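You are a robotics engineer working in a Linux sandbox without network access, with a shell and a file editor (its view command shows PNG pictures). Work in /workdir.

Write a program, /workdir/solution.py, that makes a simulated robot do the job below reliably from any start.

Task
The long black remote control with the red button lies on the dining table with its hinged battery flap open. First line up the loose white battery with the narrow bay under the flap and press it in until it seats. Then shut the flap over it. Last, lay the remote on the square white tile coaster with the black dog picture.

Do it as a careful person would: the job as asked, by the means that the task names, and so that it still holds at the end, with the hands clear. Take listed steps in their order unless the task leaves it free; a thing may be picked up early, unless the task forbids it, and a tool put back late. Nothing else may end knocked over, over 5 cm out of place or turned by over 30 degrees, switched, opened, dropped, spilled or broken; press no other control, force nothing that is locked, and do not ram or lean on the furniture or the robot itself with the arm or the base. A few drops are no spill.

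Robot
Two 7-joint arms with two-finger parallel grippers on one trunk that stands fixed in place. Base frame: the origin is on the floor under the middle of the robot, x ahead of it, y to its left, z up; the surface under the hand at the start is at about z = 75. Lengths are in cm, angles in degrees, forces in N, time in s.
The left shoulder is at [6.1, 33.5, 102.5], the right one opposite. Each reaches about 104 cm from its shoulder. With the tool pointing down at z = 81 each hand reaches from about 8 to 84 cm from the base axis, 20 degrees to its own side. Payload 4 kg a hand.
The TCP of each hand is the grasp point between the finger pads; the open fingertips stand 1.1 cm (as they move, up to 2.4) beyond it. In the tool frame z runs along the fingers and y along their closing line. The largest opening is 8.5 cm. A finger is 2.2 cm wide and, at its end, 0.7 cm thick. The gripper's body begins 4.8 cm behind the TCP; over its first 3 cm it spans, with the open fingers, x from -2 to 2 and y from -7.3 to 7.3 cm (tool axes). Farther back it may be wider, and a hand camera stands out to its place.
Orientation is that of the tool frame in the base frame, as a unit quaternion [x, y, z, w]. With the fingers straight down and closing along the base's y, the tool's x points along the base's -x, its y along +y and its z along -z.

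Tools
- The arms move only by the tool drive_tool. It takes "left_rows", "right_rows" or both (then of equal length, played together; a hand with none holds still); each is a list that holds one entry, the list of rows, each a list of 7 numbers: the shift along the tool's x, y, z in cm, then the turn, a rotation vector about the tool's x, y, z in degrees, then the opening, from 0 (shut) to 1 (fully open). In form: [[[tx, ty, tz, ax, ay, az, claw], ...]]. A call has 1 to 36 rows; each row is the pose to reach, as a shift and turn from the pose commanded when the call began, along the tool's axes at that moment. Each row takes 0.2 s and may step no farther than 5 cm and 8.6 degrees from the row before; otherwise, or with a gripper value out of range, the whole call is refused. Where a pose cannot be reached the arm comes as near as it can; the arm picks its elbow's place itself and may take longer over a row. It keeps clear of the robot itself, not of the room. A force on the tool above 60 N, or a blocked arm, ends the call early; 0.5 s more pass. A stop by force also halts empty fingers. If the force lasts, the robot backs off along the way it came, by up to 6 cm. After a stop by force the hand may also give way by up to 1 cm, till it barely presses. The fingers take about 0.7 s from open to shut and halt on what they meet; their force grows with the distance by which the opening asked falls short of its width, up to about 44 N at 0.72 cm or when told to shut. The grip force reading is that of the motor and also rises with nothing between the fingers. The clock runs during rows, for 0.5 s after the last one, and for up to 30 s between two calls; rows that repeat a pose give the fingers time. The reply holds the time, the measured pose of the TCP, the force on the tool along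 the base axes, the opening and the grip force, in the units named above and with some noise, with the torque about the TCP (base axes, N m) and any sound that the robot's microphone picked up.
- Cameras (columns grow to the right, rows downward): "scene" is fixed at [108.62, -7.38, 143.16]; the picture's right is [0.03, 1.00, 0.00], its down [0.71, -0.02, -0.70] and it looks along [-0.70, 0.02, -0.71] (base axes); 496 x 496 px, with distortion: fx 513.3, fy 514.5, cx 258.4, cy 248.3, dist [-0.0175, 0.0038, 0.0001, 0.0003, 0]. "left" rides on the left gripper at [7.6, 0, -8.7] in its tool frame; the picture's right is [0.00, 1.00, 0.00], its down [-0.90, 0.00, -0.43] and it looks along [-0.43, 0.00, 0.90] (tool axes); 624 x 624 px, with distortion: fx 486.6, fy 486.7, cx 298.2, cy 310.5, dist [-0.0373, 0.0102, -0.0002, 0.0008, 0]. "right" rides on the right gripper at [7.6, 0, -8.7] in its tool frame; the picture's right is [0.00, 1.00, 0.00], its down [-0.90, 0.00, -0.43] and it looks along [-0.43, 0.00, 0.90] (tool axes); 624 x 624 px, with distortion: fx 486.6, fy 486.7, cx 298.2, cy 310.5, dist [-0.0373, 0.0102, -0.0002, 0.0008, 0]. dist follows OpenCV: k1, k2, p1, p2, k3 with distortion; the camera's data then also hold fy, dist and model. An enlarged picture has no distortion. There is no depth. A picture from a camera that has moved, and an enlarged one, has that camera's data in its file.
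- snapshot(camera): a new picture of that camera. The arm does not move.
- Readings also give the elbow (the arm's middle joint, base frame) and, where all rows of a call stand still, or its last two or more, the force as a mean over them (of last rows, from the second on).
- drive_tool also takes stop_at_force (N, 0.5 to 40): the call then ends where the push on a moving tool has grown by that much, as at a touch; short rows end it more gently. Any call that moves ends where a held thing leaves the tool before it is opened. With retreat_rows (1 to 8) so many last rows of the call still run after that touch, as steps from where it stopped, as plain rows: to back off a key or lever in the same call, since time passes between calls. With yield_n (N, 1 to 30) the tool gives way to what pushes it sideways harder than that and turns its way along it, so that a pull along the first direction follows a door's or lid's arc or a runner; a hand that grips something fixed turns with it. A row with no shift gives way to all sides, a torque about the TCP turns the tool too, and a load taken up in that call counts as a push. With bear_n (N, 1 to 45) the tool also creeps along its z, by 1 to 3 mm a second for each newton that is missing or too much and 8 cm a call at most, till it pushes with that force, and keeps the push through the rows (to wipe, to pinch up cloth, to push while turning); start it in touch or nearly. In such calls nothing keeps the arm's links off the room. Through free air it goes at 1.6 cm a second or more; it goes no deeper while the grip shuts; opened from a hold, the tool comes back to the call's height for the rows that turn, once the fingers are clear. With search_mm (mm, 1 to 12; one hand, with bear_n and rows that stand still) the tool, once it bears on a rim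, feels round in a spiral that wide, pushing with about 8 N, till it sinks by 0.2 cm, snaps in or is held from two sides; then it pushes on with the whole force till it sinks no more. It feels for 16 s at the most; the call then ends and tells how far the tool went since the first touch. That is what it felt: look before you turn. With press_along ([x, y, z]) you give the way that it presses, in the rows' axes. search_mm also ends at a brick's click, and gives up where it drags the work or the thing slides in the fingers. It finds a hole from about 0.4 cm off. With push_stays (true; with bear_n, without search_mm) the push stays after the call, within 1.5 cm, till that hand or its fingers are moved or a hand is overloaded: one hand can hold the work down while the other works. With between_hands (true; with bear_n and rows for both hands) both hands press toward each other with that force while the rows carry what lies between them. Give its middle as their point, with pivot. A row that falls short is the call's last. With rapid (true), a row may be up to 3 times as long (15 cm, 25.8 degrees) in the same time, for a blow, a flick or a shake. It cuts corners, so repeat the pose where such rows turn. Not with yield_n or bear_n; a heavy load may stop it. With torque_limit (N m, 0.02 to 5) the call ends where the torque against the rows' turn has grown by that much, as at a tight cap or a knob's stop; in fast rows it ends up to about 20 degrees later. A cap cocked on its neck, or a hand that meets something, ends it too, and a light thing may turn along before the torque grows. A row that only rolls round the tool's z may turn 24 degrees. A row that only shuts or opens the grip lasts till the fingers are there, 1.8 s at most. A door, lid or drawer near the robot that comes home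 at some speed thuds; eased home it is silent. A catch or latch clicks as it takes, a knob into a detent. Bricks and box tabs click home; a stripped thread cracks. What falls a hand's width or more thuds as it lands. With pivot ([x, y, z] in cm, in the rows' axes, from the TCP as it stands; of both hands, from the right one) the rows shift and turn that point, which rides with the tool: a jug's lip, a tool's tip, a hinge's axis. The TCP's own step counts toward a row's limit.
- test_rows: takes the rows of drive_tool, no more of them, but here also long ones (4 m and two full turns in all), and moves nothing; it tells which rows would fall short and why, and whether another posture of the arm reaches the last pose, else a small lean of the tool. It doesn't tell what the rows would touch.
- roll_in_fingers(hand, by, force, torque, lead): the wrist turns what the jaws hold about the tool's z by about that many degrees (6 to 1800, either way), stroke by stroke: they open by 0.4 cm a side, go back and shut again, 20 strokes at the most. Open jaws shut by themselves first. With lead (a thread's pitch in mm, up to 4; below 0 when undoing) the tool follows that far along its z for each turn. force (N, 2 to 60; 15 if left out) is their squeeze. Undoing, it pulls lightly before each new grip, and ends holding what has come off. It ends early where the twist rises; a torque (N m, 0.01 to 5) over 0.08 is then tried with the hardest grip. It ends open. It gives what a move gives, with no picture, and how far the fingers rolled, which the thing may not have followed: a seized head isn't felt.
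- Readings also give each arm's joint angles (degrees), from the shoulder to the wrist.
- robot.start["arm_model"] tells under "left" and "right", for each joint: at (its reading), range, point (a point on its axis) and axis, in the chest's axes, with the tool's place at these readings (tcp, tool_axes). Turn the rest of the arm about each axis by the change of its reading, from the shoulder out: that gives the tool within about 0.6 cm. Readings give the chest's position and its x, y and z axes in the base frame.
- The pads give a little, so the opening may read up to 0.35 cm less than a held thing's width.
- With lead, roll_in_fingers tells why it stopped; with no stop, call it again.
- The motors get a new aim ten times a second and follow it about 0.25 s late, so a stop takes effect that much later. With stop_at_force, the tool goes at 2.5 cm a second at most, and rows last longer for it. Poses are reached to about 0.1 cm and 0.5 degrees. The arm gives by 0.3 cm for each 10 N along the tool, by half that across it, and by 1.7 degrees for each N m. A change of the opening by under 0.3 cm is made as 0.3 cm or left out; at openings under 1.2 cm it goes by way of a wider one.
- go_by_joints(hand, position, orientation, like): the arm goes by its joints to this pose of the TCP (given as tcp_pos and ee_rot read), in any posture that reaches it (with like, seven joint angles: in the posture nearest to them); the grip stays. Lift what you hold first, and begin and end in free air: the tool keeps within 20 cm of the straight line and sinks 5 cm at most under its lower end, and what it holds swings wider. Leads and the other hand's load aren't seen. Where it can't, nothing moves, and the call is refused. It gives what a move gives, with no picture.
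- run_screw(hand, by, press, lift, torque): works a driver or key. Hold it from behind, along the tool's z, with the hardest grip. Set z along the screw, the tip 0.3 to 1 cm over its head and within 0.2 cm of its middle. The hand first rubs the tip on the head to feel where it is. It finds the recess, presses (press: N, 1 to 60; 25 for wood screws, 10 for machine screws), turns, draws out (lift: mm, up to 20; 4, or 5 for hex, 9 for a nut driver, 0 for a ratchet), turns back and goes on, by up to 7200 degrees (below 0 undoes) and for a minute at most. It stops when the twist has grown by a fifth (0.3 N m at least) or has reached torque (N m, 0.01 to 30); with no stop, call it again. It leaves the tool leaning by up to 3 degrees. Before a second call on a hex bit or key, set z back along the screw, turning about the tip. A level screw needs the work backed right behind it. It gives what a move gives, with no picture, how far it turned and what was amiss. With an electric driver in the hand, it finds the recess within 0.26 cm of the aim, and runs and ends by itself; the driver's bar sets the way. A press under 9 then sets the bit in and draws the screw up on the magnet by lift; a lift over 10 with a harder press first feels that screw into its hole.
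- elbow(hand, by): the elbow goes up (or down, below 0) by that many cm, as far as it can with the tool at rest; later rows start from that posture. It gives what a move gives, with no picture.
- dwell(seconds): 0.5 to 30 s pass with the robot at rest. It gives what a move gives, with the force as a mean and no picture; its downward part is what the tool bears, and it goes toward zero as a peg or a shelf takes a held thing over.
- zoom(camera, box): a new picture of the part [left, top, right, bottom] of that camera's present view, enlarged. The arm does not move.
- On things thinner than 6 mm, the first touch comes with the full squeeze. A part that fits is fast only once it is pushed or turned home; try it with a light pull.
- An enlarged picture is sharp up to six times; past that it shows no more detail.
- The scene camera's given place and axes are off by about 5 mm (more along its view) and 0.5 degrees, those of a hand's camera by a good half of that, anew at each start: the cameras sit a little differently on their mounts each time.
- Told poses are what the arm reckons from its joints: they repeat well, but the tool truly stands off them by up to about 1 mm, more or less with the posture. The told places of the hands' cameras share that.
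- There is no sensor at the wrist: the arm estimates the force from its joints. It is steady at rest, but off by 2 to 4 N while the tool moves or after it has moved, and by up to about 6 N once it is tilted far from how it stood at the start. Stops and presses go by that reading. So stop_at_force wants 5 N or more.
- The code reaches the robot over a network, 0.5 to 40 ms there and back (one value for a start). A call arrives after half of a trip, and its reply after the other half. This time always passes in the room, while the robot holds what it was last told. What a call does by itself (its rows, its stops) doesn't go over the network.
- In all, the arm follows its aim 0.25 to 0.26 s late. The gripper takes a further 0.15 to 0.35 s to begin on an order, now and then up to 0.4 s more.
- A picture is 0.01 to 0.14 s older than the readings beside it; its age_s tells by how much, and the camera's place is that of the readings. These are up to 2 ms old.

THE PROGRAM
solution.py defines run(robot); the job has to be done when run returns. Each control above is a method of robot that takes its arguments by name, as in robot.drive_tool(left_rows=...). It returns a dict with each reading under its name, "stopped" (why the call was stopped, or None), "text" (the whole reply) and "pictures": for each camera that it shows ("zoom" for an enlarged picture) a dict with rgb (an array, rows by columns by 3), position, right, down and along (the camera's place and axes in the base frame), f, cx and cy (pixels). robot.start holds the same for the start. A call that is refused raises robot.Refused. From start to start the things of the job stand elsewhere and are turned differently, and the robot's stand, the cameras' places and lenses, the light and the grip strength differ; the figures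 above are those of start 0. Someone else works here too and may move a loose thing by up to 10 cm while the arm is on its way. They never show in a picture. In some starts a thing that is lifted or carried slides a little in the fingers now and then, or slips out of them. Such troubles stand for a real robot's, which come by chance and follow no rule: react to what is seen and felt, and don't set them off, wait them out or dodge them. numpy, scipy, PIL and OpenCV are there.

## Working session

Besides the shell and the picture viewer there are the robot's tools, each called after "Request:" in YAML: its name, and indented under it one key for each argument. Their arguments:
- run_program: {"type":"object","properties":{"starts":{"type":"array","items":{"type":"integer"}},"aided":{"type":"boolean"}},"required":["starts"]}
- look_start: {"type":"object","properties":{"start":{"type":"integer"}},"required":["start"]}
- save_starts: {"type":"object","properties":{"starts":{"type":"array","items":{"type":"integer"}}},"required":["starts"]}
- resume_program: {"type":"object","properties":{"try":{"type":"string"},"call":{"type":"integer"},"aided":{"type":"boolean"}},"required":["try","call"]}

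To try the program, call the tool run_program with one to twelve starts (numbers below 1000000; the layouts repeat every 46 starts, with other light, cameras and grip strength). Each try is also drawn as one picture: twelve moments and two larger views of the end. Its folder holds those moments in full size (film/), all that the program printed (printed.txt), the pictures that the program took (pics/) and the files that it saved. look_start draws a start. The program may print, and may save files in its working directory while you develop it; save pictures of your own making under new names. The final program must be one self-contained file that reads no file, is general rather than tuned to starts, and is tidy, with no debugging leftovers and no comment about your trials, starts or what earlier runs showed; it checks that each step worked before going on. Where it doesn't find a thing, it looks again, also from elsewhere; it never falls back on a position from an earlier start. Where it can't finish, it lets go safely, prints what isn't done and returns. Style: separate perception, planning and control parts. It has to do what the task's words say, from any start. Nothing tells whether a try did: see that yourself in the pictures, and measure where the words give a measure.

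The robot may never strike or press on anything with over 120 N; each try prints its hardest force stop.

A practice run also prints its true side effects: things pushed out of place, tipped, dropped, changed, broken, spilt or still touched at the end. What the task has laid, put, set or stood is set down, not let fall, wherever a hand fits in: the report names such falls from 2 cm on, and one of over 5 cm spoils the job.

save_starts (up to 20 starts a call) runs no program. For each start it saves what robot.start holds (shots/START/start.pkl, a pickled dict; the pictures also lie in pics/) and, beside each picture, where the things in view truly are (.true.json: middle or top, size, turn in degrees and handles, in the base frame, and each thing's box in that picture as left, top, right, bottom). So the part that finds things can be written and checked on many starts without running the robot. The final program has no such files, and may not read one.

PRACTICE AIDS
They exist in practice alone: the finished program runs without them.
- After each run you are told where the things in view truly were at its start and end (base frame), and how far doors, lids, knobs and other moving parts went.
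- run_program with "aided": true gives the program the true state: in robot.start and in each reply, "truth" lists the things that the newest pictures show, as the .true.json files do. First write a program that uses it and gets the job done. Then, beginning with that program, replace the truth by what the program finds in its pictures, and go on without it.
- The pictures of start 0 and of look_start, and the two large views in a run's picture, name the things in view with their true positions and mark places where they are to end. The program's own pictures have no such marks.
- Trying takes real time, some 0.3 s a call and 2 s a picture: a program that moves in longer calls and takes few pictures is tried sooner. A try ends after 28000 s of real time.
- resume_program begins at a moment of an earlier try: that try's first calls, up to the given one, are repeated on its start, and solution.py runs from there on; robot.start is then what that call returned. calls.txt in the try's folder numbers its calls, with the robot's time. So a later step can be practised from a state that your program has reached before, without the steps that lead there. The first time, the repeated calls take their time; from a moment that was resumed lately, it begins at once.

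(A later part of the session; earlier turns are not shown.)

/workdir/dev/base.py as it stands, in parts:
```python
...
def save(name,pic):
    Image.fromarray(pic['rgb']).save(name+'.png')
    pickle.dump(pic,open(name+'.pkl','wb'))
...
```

View /workdir/pics/a.png

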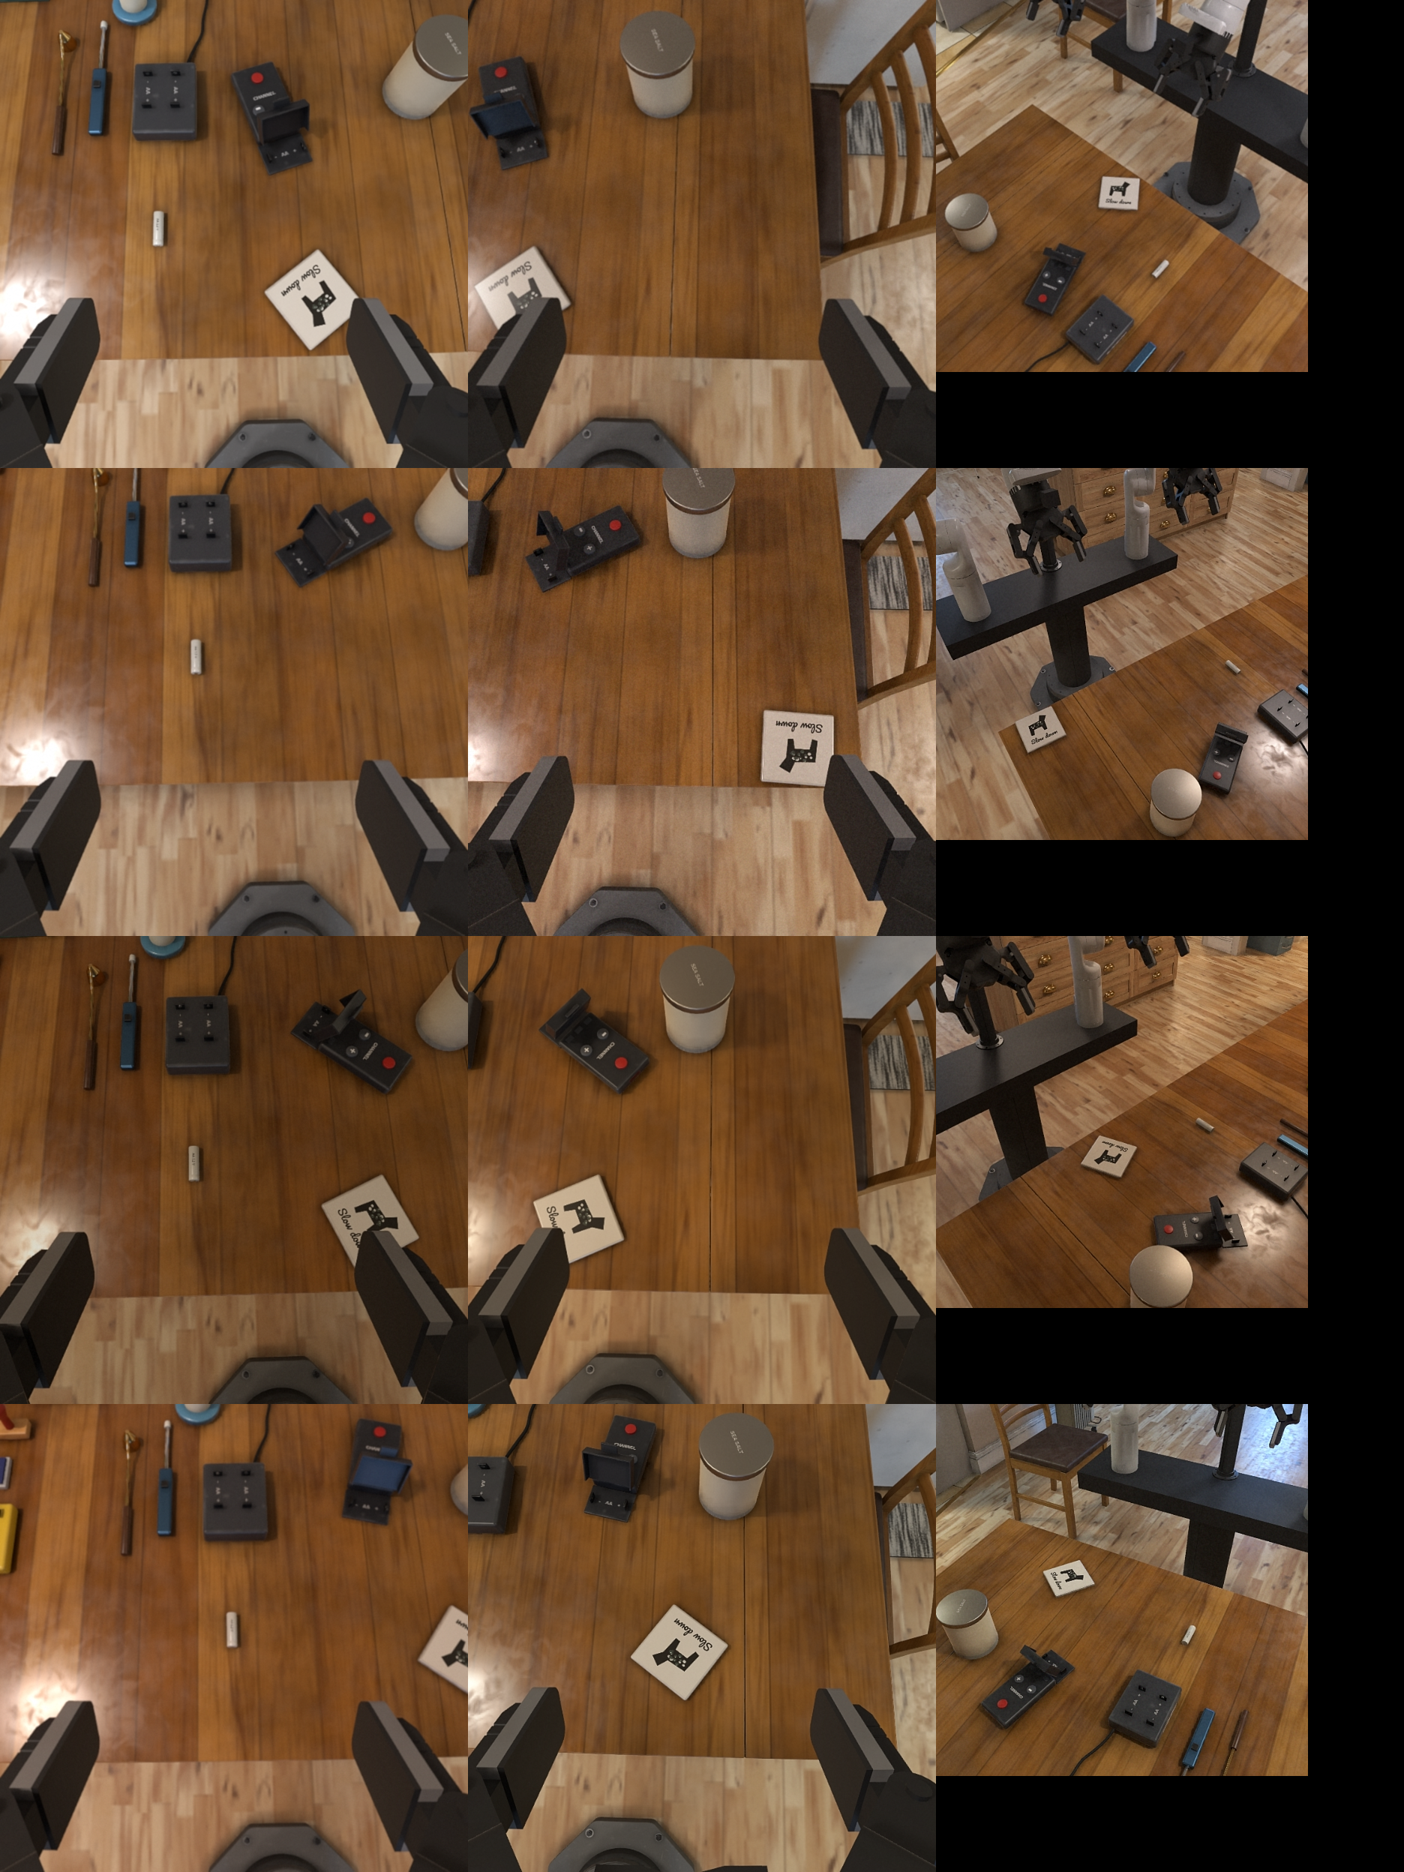

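View /workdir/pics/b.png

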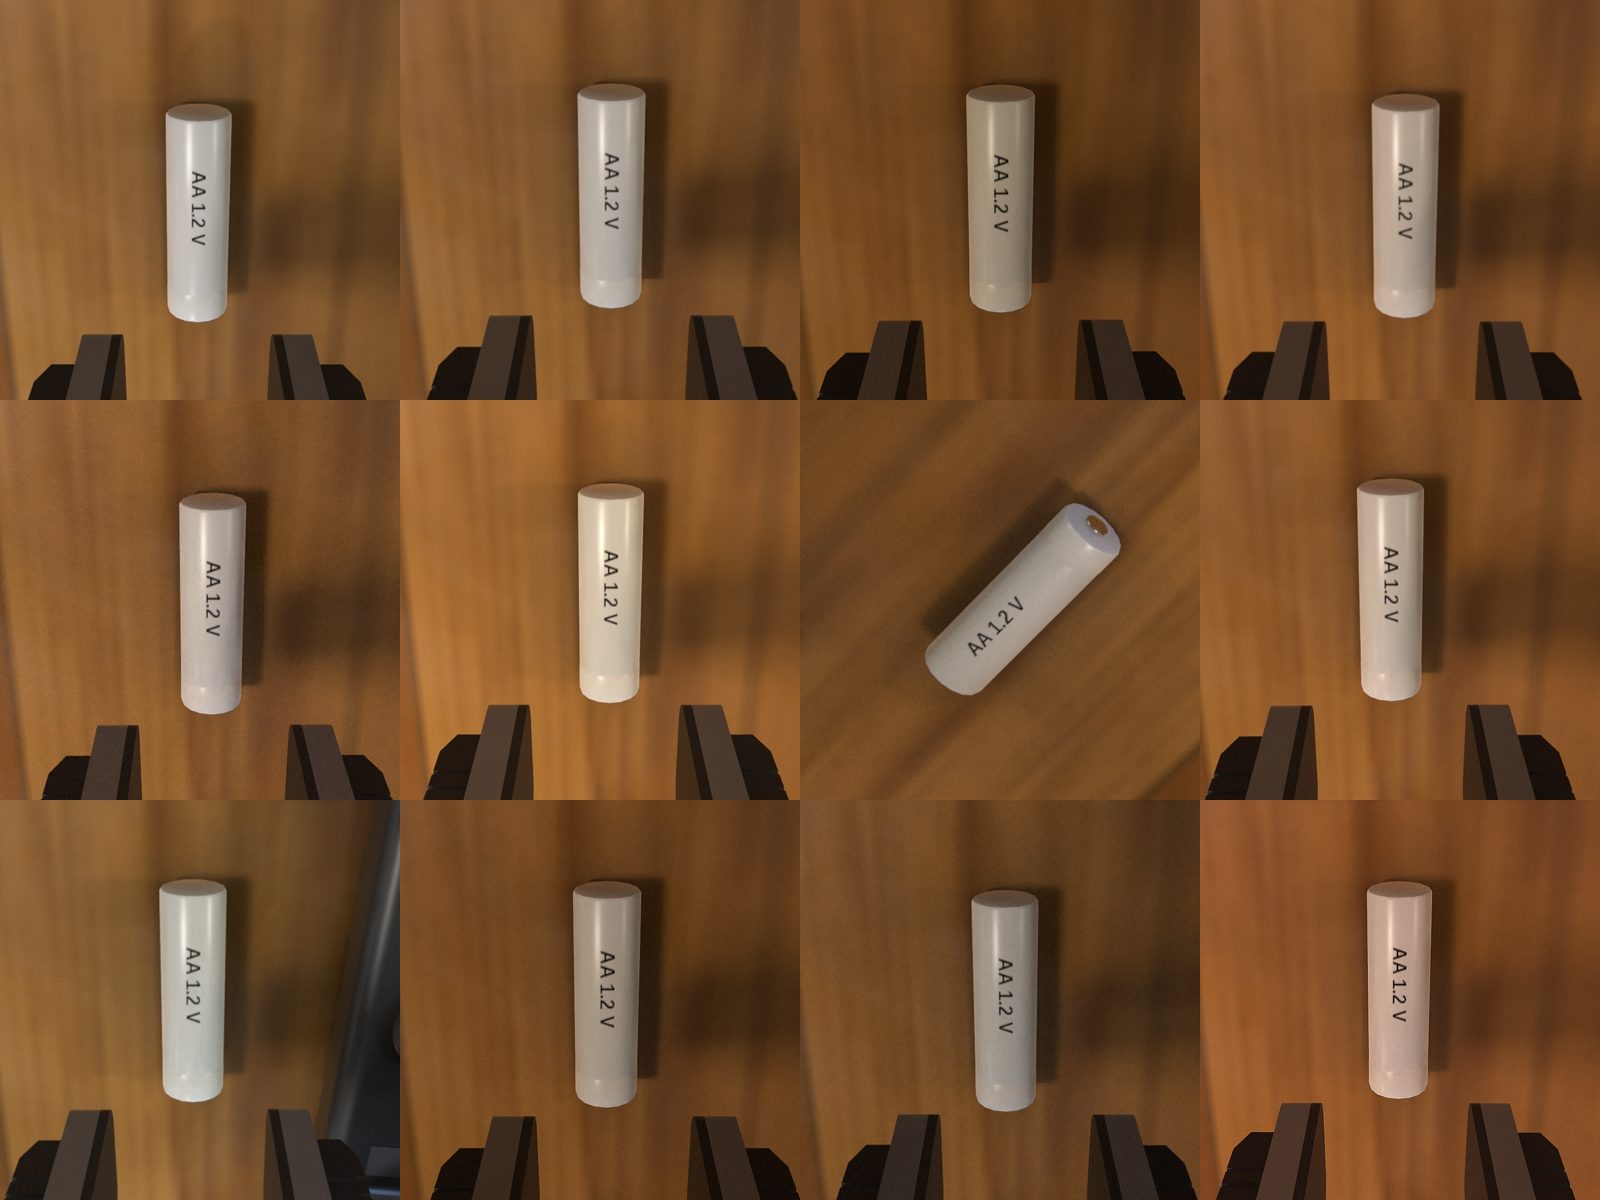

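```bash
cd /workdir; python3 - <<'E'
import pickle,numpy as np,json
d=pickle.load(open('shots/0/start.pkl','rb'))
print(d.keys())
print(json.dumps(d['arm_model'],default=lambda a:a.tolist())[:2500])
print({k:(v if k!='rgb' else v.shape) for k,v in d['pictures']['left'].items()})
names={}
for s in [2,3,5,8,9,11,12,17,22,25,27,29]:
    for n in ['survey_left','survey_right','survey_scene']:
        p=pickle.load(open(f'runs/012_start{s}/{n}.pkl','rb'))
        for t in p['truth']: names[t['name']]=(s,t['centre'],t.get('size'))
for k,v in names.items(): print(k,v)
E
python3 - <<'E'
import pickle,numpy as np,cv2
from PIL import Image
ss=[2,3,5,8,9,11,17,22,25,27]
out=[]
for s in ss:
    for n in ['survey_left','survey_right','survey_scene']:
        p=pickle.load(open(f'/workdir/runs/012_start{s}/{n}.pkl','rb'))
        a=cv2.GaussianBlur(p['rgb'].astype('f4'),(0,0),1)+8
        c=np.log(a[...,0]/a[...,2])
        im=cv2.applyColorMap(np.clip((c+0.2)/1.6*255,0,255).astype('u1'),cv2.COLORMAP_TURBO)[...,::-1]
        out.append(cv2.resize(im,(300,300),interpolation=cv2.INTER_AREA))
Image.fromarray(np.vstack([np.hstack(out[i:i+6]) for i in range(0,30,6)])).save('/workdir/pics/a.png')
E
```

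```text
dict_keys(['stopped', 'text', 't', 'left_tcp_pos', 'left_ee_rot', 'left_ft_force', 'left_wrist_torque', 'left_finger_gap', 'left_gripper_force', 'left_joint angles', 'left_elbow', 'right_tcp_pos', 'right_ee_rot', 'right_ft_force', 'right_wrist_torque', 'right_finger_gap', 'right_gripper_force', 'right_joint angles', 'right_elbow', 'chest position', 'chest axes', 'pictures', 'arm_model'])
{"left": {"at": [7.59, 21.04, -31.14, 81.77, 10.86, 80.18, 141.11], "range": [[-175.0, 175.0], [-126.0, 126.0], [-175.0, 175.0], [2.0, 145.0], [-175.0, 175.0], [-117.0, 117.0], [-175.0, 175.0]], "point": [[6.0, 33.0, -12.84], [6.07, 33.53, 0.0], [13.64, 33.17, 19.64], [20.75, 31.67, 39.39], [36.36, 18.28, 35.95], [44.47, 11.71, 34.15], [44.46, 11.7, 17.4]], "axis": [[0.0, 0.0, -1.0], [0.132, 0.9912, 0.0], [0.3558, -0.0474, 0.9333], [0.5915, 0.7847, -0.1857], [0.767, -0.6185, -0.1705], [0.6277, 0.7784, 0.0001], [0.0, 0.0001, -1.0]], "slides": [false, false, false, false, false, false, false], "tcp": [44.46, 11.7, 3.2], "tool_axes": [[-1.0, -0.0001, 0.0], [-0.0001, 1.0, 0.0001], [0.0, 0.0001, -1.0]]}, "right": {"at": [-22.25, 42.31, -56.18, 80.66, 35.26, 75.53, 144.44], "range": [[-175.0, 175.0], [-126.0, 126.0], [-175.0, 175.0], [2.0, 145.0], [-175.0, 175.0], [-117.0, 117.0], [-175.0, 175.0]], "point": [[6.0, -33.0, -12.84], [5.8, -33.5, 0.0], [18.66, -39.45, 15.56], [31.54, -44.33, 31.47], [47.73, -32.11, 26.62], [56.06, -26.13, 23.98], [56.05, -26.11, 7.23]], "axis": [[0.0, 0.0, 1.0], [0.3786, 0.9256, 0.0], [-0.623, 0.2549, -0.7395], [-0.3579, 0.7478, 0.5592], [-0.7874, -0.5636, 0.2497], [-0.5819, 0.8132, 0.0003], [0.0, -0.0004, 1.0]], "slides": [false, false, false, false, false, false, false], "tcp": [56.05, -26.1, -6.97], "tool_axes": [[-1.0, -0.0005, 0.0], [-0.0005, 1.0, 0.0004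], [0.0, 0.0004, -1.0]]}}
{'position': array([ 36.72,  11.68, 114.26]), 'right': array([-4.e-04,  1.e+00,  8.e-04]), 'down': array([ 0.903 , -0.    ,  0.4296]), 'along': array([ 4.296e-01,  8.000e-04, -9.030e-01]), 'f': 486.6, 'cx': 298.2, 'cy': 310.5, 'fy': 486.7, 'dist': array([-0.0373,  0.0102, -0.0002,  0.0008,  0.    ]), 'model': 'radial', 'age_s': 0.102, 'rgb': (624, 624, 3)}
remote control (29, [69.0, -9.8, 76.0], [7.2, 17.5, 2.0])
remote control battery flap (29, [71.3, -11.4, 80.2], None)
tile coaster (29, [64.2, -33.9, 75.4], [10.0, 10.0, 0.8])
battery (29, [73.1, 15.0, 75.7], [4.9, 1.4, 1.4])
remote control power button (29, [63.9, -6.2, 77.2], None)
remote control channel down button (29, [67.3, -10.7, 77.2], None)
remote control channel up button (29, [69.3, -7.8, 77.2], None)
```

View /workdir/pics/a.png

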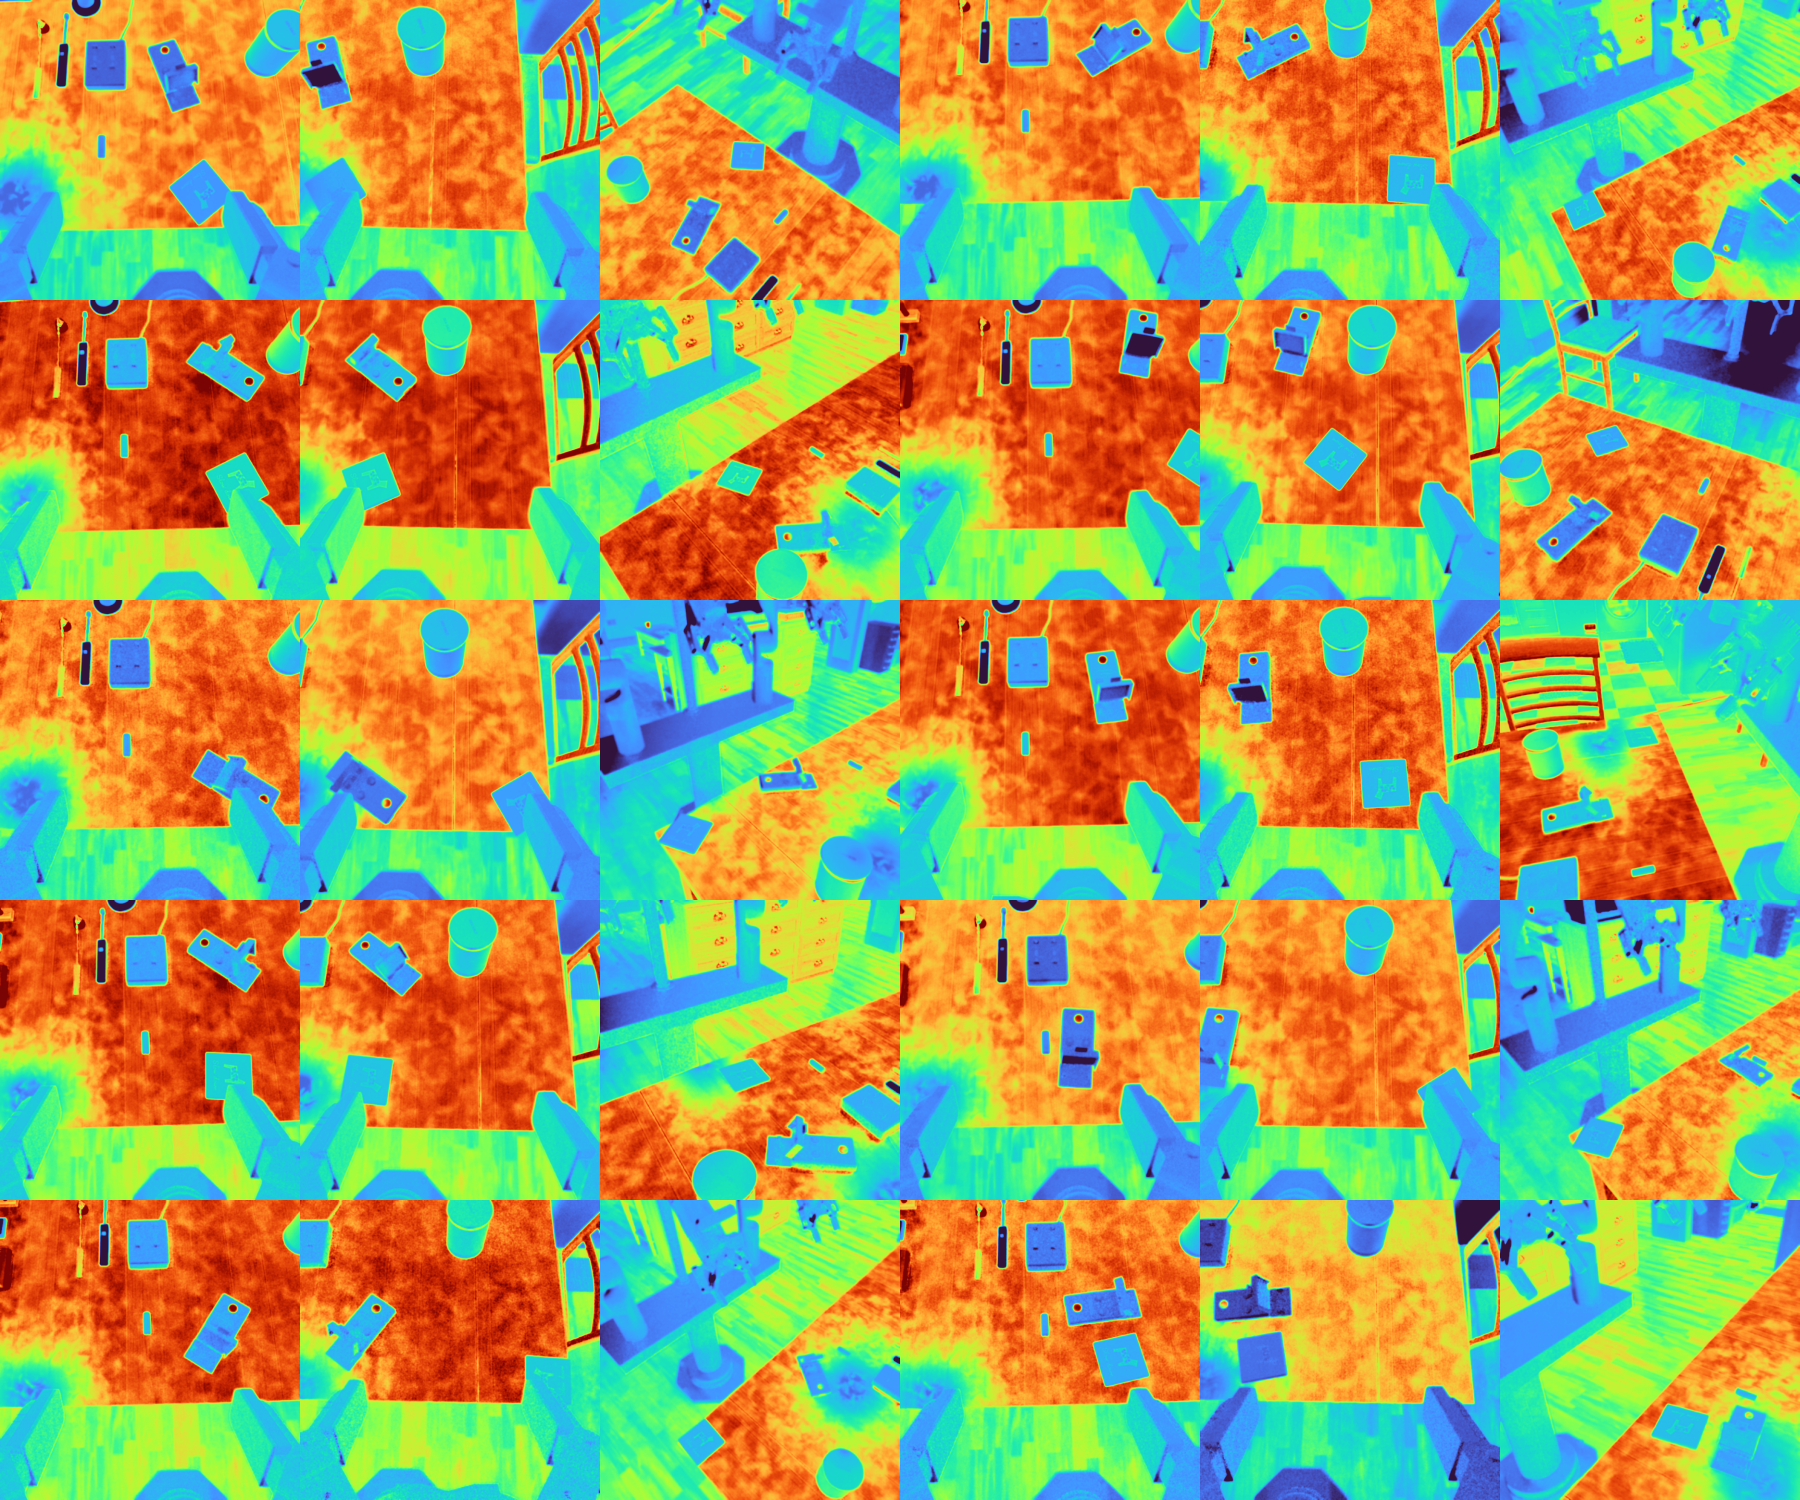

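```bash
cd /workdir; mkdir -p src; cat > src/a_head.py <<'E'
"""Seat the loose battery in the remote control, shut its flap and lay the remote on the coaster.

The file has four parts: shapes and geometry, perception, planning and control.
Lengths are in cm, angles in degrees, forces in N; places are in the robot's base frame.
"""
import itertools
from dataclasses import dataclass, field, replace
from functools import cached_property, lru_cache

import cv2
import numpy as np
from scipy import ndimage
from scipy.spatial import cKDTree
from scipy.spatial.transform import Rotation

# ======================================================================================
# Shapes and geometry
# ======================================================================================

HANDS = ("left", "right")
X, Y, Z = np.eye(3)
TABLE_Z = 75.0
FULL_GAP = 8.5

# The remote's frame: origin under its middle, x across it toward the bay's plus contact,
# y along it toward the red button, z up.
REMOTE_WIDTH = 7.2
RED_BUTTON = np.array([0.0, 6.3, 2.3])
HINGE = np.array([0.0, -3.95, 2.2])
SEAT = np.array([0.0, -6.21, 1.1])       # middle of the seated battery
FLAP_OPEN = 118.0

# The battery's frame: origin at its middle, x toward its plus end.
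BATTERY_RADIUS = 0.7
BATTERY_LENGTH = 4.9

COASTER_SIDE = 10.0
COASTER_HEIGHT = 0.8


class Trouble(Exception):
    """A step could not be carried out as planned."""


def sind(angle):
    return np.sin(np.radians(angle))


def cosd(angle):
    return np.cos(np.radians(angle))


def wrap(angle):
    return (angle + 180.0) % 360.0 - 180.0


def frame(place=(0.0, 0.0, 0.0), axis=Z, angle=0.0):
    """4 x 4 pose: turned by angle about axis, with its origin at place."""
    pose = np.eye(4)
    pose[:3, :3] = cv2.Rodrigues(np.radians(angle) * np.asarray(axis, float))[0]
    pose[:3, 3] = place
    return pose


def turn(axis, angle):
    return frame(axis=axis, angle=angle)


def shifted(pose, step):
    """The pose moved by a step along the base axes."""
    return frame(step) @ pose


def carry(pose, points):
    """Points given in a frame, expressed in the frame's parent."""
    return np.asarray(points) @ pose[:3, :3].T + pose[:3, 3]


inverse = np.linalg.inv
POINTING_DOWN = turn(Y, 180.0)


def box(xs, ys, zs):
    return np.array(list(itertools.product(xs, ys, zs)), float)


def bevelled_box(xs, ys, zs, bevel):
    inset = [(low + bevel, high - bevel) for low, high in (xs, ys, zs)]
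    return np.vstack([box(xs, inset[1], inset[2]), box(inset[0], ys, inset[2]), box(inset[0], inset[1], zs)])


def cylinder(radius, xs, sides=24):
    return np.array([[x, radius * cosd(a), radius * sind(a)] for x in xs for a in np.arange(sides) * 360 / sides])


def flap_frame(angle):
    """The flap in the remote's frame: origin on the hinge, -y along the flap, z out of its top."""
    return frame(HINGE, X, -angle)


def remote_shape(flap):
    """Shapes are lists of convex parts, each given by its corners."""
    width = (-REMOTE_WIDTH / 2, REMOTE_WIDTH / 2)
    body = bevelled_box(width, (-3.75, 8.75), (0.0, 2.0), 0.25)
    plate = box(width, (-8.7, -3.5), (0.0, 0.4))
    tabs = [box(xs, (-6.9, -5.52), (0.4, 1.5)) for xs in ((-2.9, -2.6), (2.6, 2.9))]
    shell = np.vstack([box(width, (-4.85, -0.15), (0.1,)), box(width, (-4.8, -0.48), (-1.6,))])
    lip = box((-1.25, 1.25), (-5.9, -4.7), (-0.45, -0.1))
    return [body, plate, *tabs, carry(flap_frame(flap), shell), carry(flap_frame(flap), lip)]


BATTERY_SHAPE = [cylinder(BATTERY_RADIUS, (-BATTERY_LENGTH / 2, BATTERY_LENGTH / 2))]
COASTER_SHAPE = [box(*[(-COASTER_SIDE / 2, COASTER_SIDE / 2)] * 2, (0.0, COASTER_HEIGHT))]


def fingertip(gap):
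    """How far the fingertips stand beyond the TCP at this opening."""
    return float(np.interp(gap, (0.0, 1.4, 2.6, 5.08, 7.32, 8.5), (2.42, 2.42, 2.37, 2.08, 1.54, 1.1)))


def pad_shape(gap):
    """The two finger pads, in the tool frame."""
    half, tip = gap / 2, fingertip(gap)
    outline = [(1.1, tip - 3.75), (1.1, tip - 0.45), (0.97, tip - 0.13), (0.65, tip)]
    return [np.array([[sign * x, side * y, z] for x, z in outline for sign in (1, -1) for y in (half, half + 0.68)])
            for side in (1, -1)]


def finger_shape(gap):
    """Pads, finger backs and links, in the tool frame."""
    half, tip = gap / 2, fingertip(gap)
    knuckle_y, knuckle_z = np.interp(gap, (0, FULL_GAP), (5.8, 6.6)), np.interp(gap, (0, FULL_GAP), (-6.3, -9.2))
    back = box((-0.75, 0.75), (half + 0.6, half + 1.35), (tip - 4.4, tip - 0.6))
    joint = box((-1.4, 1.4), (half + 0.3, half + 2.9), (tip - 5.0, tip - 3.8))
    link = np.vstack([box((-1.4, 1.4), (half + 1.9, half + 2.9), (tip - 4.9, tip - 3.9)),
                      box((-1.4, 1.4), (knuckle_y - 0.6, knuckle_y + 0.6), (knuckle_z - 0.6, knuckle_z + 0.6))])
    inner = np.vstack([box((-2, 2), (half + 0.2, half + 1.4), (tip - 5.2, tip - 4.2)), box((-2, 2), (0.7, 1.9), (-8.0,))])
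    return pad_shape(gap) + [part * (1, side, 1) for part in (back, joint, link, inner) for side in (1, -1)]


def gripper_shape(gap):
    """The whole hand up to the wrist, in the tool frame."""
    return finger_shape(gap) + [
        box((-2.0, 2.0), (-3.8, 3.8), (-8.0, -4.8)), carry(turn(Y, -90), cylinder(4.6, (-31.0, -8.0), 8)),
        box((-5.3, -3.5), (-2.0, 2.0), (-13.0, -8.5)), box((6.5, 10.2), (-2.2, 2.2), (-11.5, -7.5)),
        box((0.0, 8.7), (-5.0, 5.0), (-17.0, -13.5))]


def placed(shape, pose):
    return [carry(pose, part) for part in shape]


def cloud(shape, spacing=0.5):
    """Points spread over a shape, for distance checks."""
    points = []
    for part in shape:
        for a, b in itertools.combinations(part, 2):
            points.append(np.linspace(a, b, int(np.linalg.norm(b - a) / spacing) + 2))
    points = np.vstack(points)
    return points[np.unique(np.round(points / spacing), axis=0, return_index=True)[1]]


@dataclass(frozen=True)
class Remote:
    x: float
    y: float
    yaw: float
    flap: float
    base: float = 0.0                    # height of what it lies on, over the table

    @property
    def pose(self):
        return frame((self.x, self.y, TABLE_Z + self.base), Z, self.yaw)

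    @property
    def shape(self):
        return placed(remote_shape(self.flap), self.pose)


@dataclass(frozen=True)
class Battery:
    x: float
    y: float
    yaw: float                           # toward the plus end once that is known
    base: float = 0.0

    @property
    def pose(self):
        return frame((self.x, self.y, TABLE_Z + self.base + BATTERY_RADIUS), Z, self.yaw)

    @property
    def shape(self):
        return placed(BATTERY_SHAPE, self.pose)


@dataclass(frozen=True)
class Coaster:
    x: float
    y: float
    yaw: float

    @property
    def pose(self):
        return frame((self.x, self.y, TABLE_Z), Z, self.yaw)

    @property
    def shape(self):
        return placed(COASTER_SHAPE, self.pose)


def apart(a, b):
    return float(np.hypot(a.x - b.x, a.y - b.y))


E
cat > src/b_see.py <<'E'
# ======================================================================================
# Perception
# ======================================================================================

CELL = 0.25                              # size of a pixel in a top view
AREA_X, AREA_Y = (35.0, 110.0), (-65.0, 65.0)


class View:
    """One picture with its camera. Shapes listed in hidden_by cover whatever lies behind them."""

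    def __init__(self, picture, shift=np.zeros(3), hidden_by=(), tool=None, gap=None):
        self.rgb = picture["rgb"]
        self.origin = np.asarray(picture["position"], float) + shift
        self.axes = np.array([picture["right"], picture["down"], picture["along"]], float)
        self.focal = np.array([picture["f"], picture.get("fy", picture["f"])], float)
        self.centre = np.array([picture["cx"], picture["cy"]], float)
        self.lens = np.zeros(5) if picture.get("dist") is None else np.asarray(picture["dist"], float)
        self.tool, self.gap = tool, gap
        self.hidden = self.cover(hidden_by, margin=0.35)

    def depth(self, points):
        return np.maximum((np.asarray(points) - self.origin) @ self.axes[2], 0.3)

    def project(self, points):
        x, y = np.moveaxis((np.asarray(points) - self.origin) @ self.axes[:2].T, -1, 0) / self.depth(points)
        k1, k2, p1, p2, k3 = self.lens
        r2 = np.minimum(x * x + y * y, 1.5)
        gain = 1 + r2 * (k1 + r2 * (k2 + r2 * k3))
        bent = np.stack([x * gain + 2 * p1 * x * y + p2 * (r2 + 2 * x * x),
                         y * gain + 2 * p2 * x * y + p1 * (r2 + 2 * y * y)], -1)
        return bent * self.focal + self.centre

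    def scale(self, points):
        """Pixels per cm at these points."""
        return self.focal[0] / self.depth(points)

    def cover(self, shape, margin):
        """Mask of the pixels that a shape, grown by margin, covers."""
        mask = np.zeros(self.rgb.shape[:2], np.uint8)
        for part in shape:
            outline = cv2.convexHull(np.clip(self.project(part), -20000, 20000).astype(np.int32))
            cv2.fillConvexPoly(mask, outline, 1)
            cv2.polylines(mask, [outline], True, 1, int(2 * margin * self.scale(part).min()) + 1)
        return mask.astype(np.float32)

    def sees(self, points, hidden=None):
        blind = self.hidden if hidden is None else np.maximum(self.hidden, hidden)
        return sample(blind, self.project(points), outside=1.0) == 0

    def at(self, image, points):
        return sample(image, self.project(points))

    @cached_property
    def log_rgb(self):
        return np.log(cv2.GaussianBlur(self.rgb.astype(np.float32), (0, 0), 0.9) + 8.0)

    @cached_property
    def warmth(self):
        """High on wood, lit or in shadow; near zero on black and white things."""
        return self.log_rgb[..., 0] - self.log_rgb[..., 2]

    @cached_property
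    def blackness(self):
        return -self.warmth - 0.35 * self.log_rgb[..., 0]

    @cached_property
    def whiteness(self):
        return self.log_rgb[..., 2]

    @cached_property
    def redness(self):
        red, green, blue = np.moveaxis(self.log_rgb, -1, 0)
        return red - green - 0.6 * np.maximum(green - blue, 0)


def sample(image, pixels, outside=None):
    """Image values at real-valued pixel places, in any array shape."""
    flat = np.asarray(pixels).reshape(-1, 2)
    border = {"mode": "nearest"} if outside is None else {"mode": "constant", "cval": outside}
    return ndimage.map_coordinates(image, flat[:, ::-1].T, order=1, **border).reshape(np.shape(pixels)[:-1])


def table_grid(height, cell=CELL):
    x, y = np.meshgrid(np.arange(*AREA_X, cell), np.arange(*AREA_Y, cell), indexing="ij")
    return np.stack([x, y, np.full_like(x, TABLE_Z + height)], -1)


# ---- fitting a shape's outline to the edges in a picture -----------------------------

@dataclass
class Fit:
    values: np.ndarray
    match: float                         # share of the visible outline that lies on an edge
    seen: float                          # share of the outline that is visible

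    @property
    def quality(self):
        return self.match * self.seen ** 0.3


def outline_points(view, shape, spacing):
    """Points on a shape's outline, as weights of two corners each, with their outward normals."""
    polygons, first, second, share, normals, owner = [], [], [], [], [], []
    offset = 0
    for index, part in enumerate(shape):
        pixels = view.project(part)
        ring = cv2.convexHull(pixels.astype(np.float32), returnPoints=False)[:, 0]
        ahead = np.roll(ring, -1)
        edges = pixels[ahead] - pixels[ring]
        lengths = np.maximum(np.linalg.norm(edges, axis=1), 1e-6)
        outward = np.c_[edges[:, 1], -edges[:, 0]] / lengths[:, None]
        polygons.append((outward, np.sum(outward * pixels[ring], axis=1)))
        ends = np.cumsum(lengths)
        count = int(np.clip(ends[-1] / (spacing * view.scale(part).mean()), 4, 400))
        walk = (np.arange(count) + 0.5) * ends[-1] / count
        edge = np.searchsorted(ends, walk)
        first.append(ring[edge] + offset)
        second.append(ahead[edge] + offset)
        share.append(1 - (ends[edge] - walk) / lengths[edge])
        normals.append(outward[edge])
        owner.append(np.full(count, index))
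        offset += len(part)
    first, second, share, normals, owner = map(np.concatenate, (first, second, share, normals, owner))
    corners = np.vstack(shape)
    points = corners[first] + share[:, None] * (corners[second] - corners[first])
    beside = view.project(points) + normals * (0.15 * view.scale(points))[:, None]
    free = np.ones(len(points), bool)
    for index, (outward, limits) in enumerate(polygons):
        free &= (owner == index) | np.any(beside @ outward.T > limits, axis=1)
    return first[free], second[free], share[free, None], normals[free]


def find_edges(image, blind, pixels, normals, reach):
    """Along each normal: where the image falls off most near the pixel, and by how much."""
    steps = np.arange(-np.ceil(reach.max()) - 3, np.ceil(reach.max()) + 4)
    places = pixels[:, None] + normals[:, None] * steps[:, None]
    profile, unseen = sample(image, places), sample(blind, places, outside=1.0) > 0
    fall = profile[:, :-4] + profile[:, 1:-3] - profile[:, 3:-1] - profile[:, 4:]
    fall = np.where(unseen[:, :-4] | unseen[:, 4:], 0.0, fall / 2)
    steps = steps[2:-2]
    score = np.minimum(fall, 0.5 + 0.3 * fall) * np.exp(-0.5 * (steps / reach[:, None]) ** 2)
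    peak = (fall[:, 1:-1] >= fall[:, :-2]) & (fall[:, 1:-1] >= fall[:, 2:]) & (np.abs(steps[1:-1]) <= reach[:, None])
    best = np.argmax(np.where(peak, score[:, 1:-1], -1.0), axis=1) + 1
    rows = np.arange(len(pixels))
    before, top, after = (fall[rows, best + k] for k in (-1, 0, 1))
    fine = np.clip(0.5 * (after - before) / np.maximum(2 * top - before - after, 1e-6), -0.5, 0.5)
    return steps[best] + fine, np.where(peak[rows, best - 1], top, 0.0)


def fit_outline(view, image, shape_of, guess, doubt, reach, hidden=None, spacing=0.3):
    """Adjust the values behind shape_of until the shape's outline runs where the image falls off.

    doubt says how far each value may be off, reach how far (cm) to search for edges at first.
    """
    guess, doubt = np.array(guess, float), np.array(doubt, float)
    values, fit = guess.copy(), Fit(guess, 0.0, 0.0)
    blind = view.hidden if hidden is None else np.maximum(view.hidden, hidden)
    for width in np.geomspace(reach, 0.15, 4).repeat(2):
        first, second, share, normals = outline_points(view, shape_of(values), spacing)

        def points_at(trial):
            corners = np.vstack(shape_of(trial))
            return corners[first] + share * (corners[second] - corners[first])

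        points = points_at(values)
        pixels, scale, seen = view.project(points), view.scale(points), view.sees(points, blind)
        if seen.sum() < 8:
            return Fit(values, 0.0, 0.0)
        span = np.maximum(width * scale, 2.5)
        offset, contrast = find_edges(image, blind, pixels, normals, span)
        slopes = np.stack([np.sum((view.project(points_at(values + nudge)) - pixels) * normals, axis=1) / 0.01
                           for nudge in np.diag(0.01 * doubt)], axis=1) / scale[:, None]
        trust = seen * np.clip(contrast / 0.25, 0, 1) ** 2
        step = np.zeros(len(values))
        for _ in range(4):
            miss = (offset / scale - slopes @ step) / (0.3 * span / scale)
            weight = trust / (1 + miss ** 2) / (0.3 * span / scale) ** 2
            step = np.linalg.solve(slopes.T @ (slopes * weight[:, None]) + np.eye(len(values)),
                                   slopes.T @ (weight * offset / scale) - (values - guess) / doubt)
        values = values + step * doubt
        on_edge = (contrast > 0.12) & (np.abs(offset - slopes @ step * scale) < np.maximum(0.1 * scale, 1.5))
        fit = Fit(values, float(on_edge[seen].mean()), float(seen.mean()))
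    return fit


def fit_thing(view, thing, reach, doubt=None, hidden=None):
    """Refine the fields of a thing that doubt names. Returns the thing and its fit."""
    doubt = doubt or {"x": 2.0, "y": 2.0, "yaw": 20.0}
    image = view.blackness if isinstance(thing, Remote) else view.whiteness

    def changed(values):
        return replace(thing, **dict(zip(doubt, map(float, values))))

    fit = fit_outline(view, image, lambda values: changed(values).shape, [getattr(thing, name) for name in doubt],
                      list(doubt.values()), reach, hidden, spacing=0.15 if isinstance(thing, Battery) else 0.3)
    return changed(fit.values), fit


def camera_offset(view):
    """How far a hand's camera sits from its told place, in the tool frame, judged by the pads it sees."""
    pads = pad_shape(view.gap)
    backs = view.cover(placed(finger_shape(view.gap)[2:], view.tool), margin=0.1)
    fit = fit_outline(view, -view.log_rgb[..., 0], lambda offset: placed(pads, view.tool @ frame(-offset)),
                      np.zeros(3), (0.3, 0.3, 0.3), 0.7, backs, spacing=0.08)
    return fit


E
cat src/a_head.py src/b_see.py > dev/sol.py
cat > dev/t_cal.py <<'E'
import sys; sys.path.insert(0,'dev')
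from sol import *
import pickle
from PIL import Image
def draw(im,view,shape,col=(0,255,0),k=1):
    for part in shape:
        h=cv2.convexHull(((view.project(part)+0.5)*k-0.5).astype('f4'))
        cv2.polylines(im,[np.round(h*8).astype('i4')],True,col,1,cv2.LINE_AA,3)
def gam(a,g=0.6): return (255*(a/255.)**g).astype('u1').copy()
def tool_of(d,h):
    T=np.eye(4); T[:3,:3]=Rotation.from_quat(d[h+'_ee_rot']).as_matrix(); T[:3,3]=d[h+'_tcp_pos']; return T
if __name__=='__main__':
    p=pickle.load(open('runs/012_start8/survey_left.pkl','rb'))
    T=np.eye(4); T[:3,:3]=p['R']; T[:3,3]=p['tcp']
    v=View(p,tool=T,gap=p['gap']); f=camera_offset(v); print(f)
    im=cv2.resize(gam(p['rgb']),None,fx=3,fy=3,interpolation=cv2.INTER_CUBIC)
    draw(im,v,placed(pad_shape(8.5),T@frame(-f.values)),k=3)
    draw(im,v,placed(finger_shape(8.5)[2:],T@frame(-f.values)),col=(255,0,0),k=3)
    Image.fromarray(im[1000:]).save('pics/a.png')
E
python3 dev/t_cal.py
```

```text
Fit(values=array([0.07965073, 0.05842922, 0.16475768]), match=0.951048951048951, seen=0.5053003533568905)
```

View /workdir/pics/a.png

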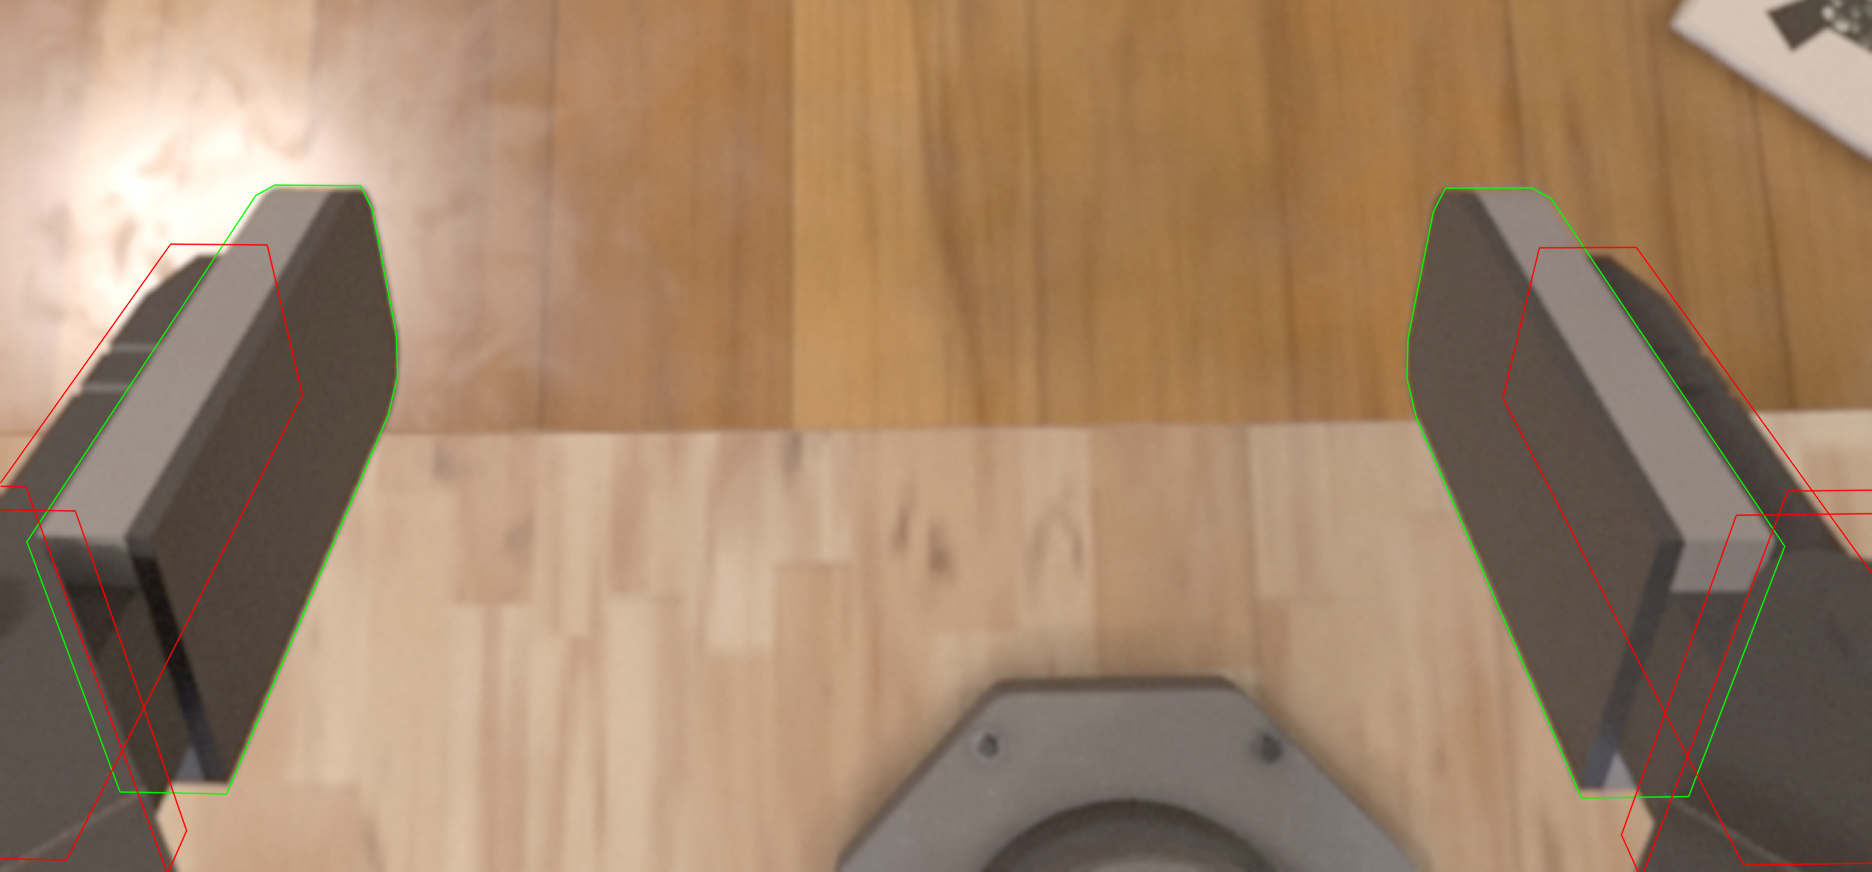

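```bash
cd /workdir; cat > dev/t_cal2.py <<'E'
import sys; sys.path.insert(0,'dev')
from t_cal import *
import time
r={}
t=time.time()
for s in range(46):
    d=pickle.load(open(f'shots/{s}/start.pkl','rb'))
    for h in HANDS:
        f=camera_offset(View(d['pictures'][h],tool=tool_of(d,h),gap=d[h+'_finger_gap'])); r[s,h]=np.r_[f.values,f.match]
print(time.time()-t)
a=np.array(list(r.values())); print(a.mean(0).round(3),a.std(0).round(3),np.sort(a[:,3])[:8].round(2),np.abs(a).max(0))
for s in [2,3,5,8,9,11,12,17,22,25,27,29]:
    for h in HANDS:
        p=pickle.load(open(f'runs/012_start{s}/survey_{h}.pkl','rb'))
        T=np.eye(4); T[:3,:3]=p['R']; T[:3,3]=p['tcp']
        f=camera_offset(View(p,tool=T,gap=p['gap'])); print(s,h,r[s,h].round(2),np.r_[f.values,f.match].round(2))
E
python3 dev/t_cal2.py
```

```text
2.1432957649230957
[-0.034 -0.029  0.1    0.889] [0.177 0.183 0.316 0.073] [0.67 0.67 0.68 0.76 0.76 0.77 0.77 0.78] [0.48978842 0.40455885 0.74176722 0.99300699]
2 left [ 0.15 -0.03 -0.12  0.8 ] [ 0.36  0.11 -0.03  0.99]
2 right [-0.01  0.01  0.35  0.78] [0.05 0.02 0.37 0.96]
3 left [-0.13 -0.06  0.21  0.95] [-0.17 -0.18  0.19  0.93]
3 right [-0.14 -0.2   0.05  0.88] [-0.2  -0.29  0.04  0.99]
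5 left [-0.18 -0.11  0.44  0.93] [-0.24  0.    0.41  0.99]
5 right [-0.17 -0.19  0.34  0.97] [-0.23 -0.14  0.31  0.98]
8 left [ 0.05 -0.14  0.17  0.99] [0.08 0.06 0.16 0.95]
8 right [-0.13  0.15 -0.16  0.98] [-0.21  0.22 -0.15  0.98]
9 left [ 0.06 -0.39 -0.05  0.85] [ 0.13 -0.19 -0.05  0.9 ]
9 right [-0.01  0.15  0.57  0.98] [-0.05  0.24  0.55  0.93]
11 left [-0.27 -0.04 -0.28  0.83] [-0.07 -0.14 -0.22  0.91]
11 right [0.21 0.36 0.23 0.93] [0.16 0.25 0.21 0.99]
12 left [ 0.19 -0.09 -0.16  0.95] [ 0.18 -0.13 -0.16  0.98]
12 right [-0.15 -0.3   0.69  0.94] [-0.27 -0.33  0.66  0.84]
17 left [-0.12 -0.03 -0.06  0.95] [-0.2   0.16 -0.08  0.96]
17 right [-0.08 -0.36  0.55  0.98] [-0.15 -0.24  0.54  0.99]
22 left [-0.1   0.24 -0.06  0.92] [-0.19  0.23 -0.06  0.96]
22 right [-0.24  0.17  0.22  0.98] [-0.39  0.14  0.17  0.99]
25 left [-0.07 -0.21  0.32  0.81] [-0.15 -0.12  0.26  0.94]
25 right [-0.17 -0.1  -0.66  0.86] [-0.29 -0.04 -0.71  0.86]
27 left [ 0.01 -0.04  0.01  0.89] [-0.01 -0.14 -0.03  0.94]
27 right [-0.02  0.16  0.18  0.94] [-0.2   0.08  0.15  0.98]
29 left [-0.18 -0.1  -0.47  0.77] [-0.01  0.1  -0.4   0.88]
29 right [0.15 0.09 0.21 0.96] [0.15 0.16 0.19 0.99]
```

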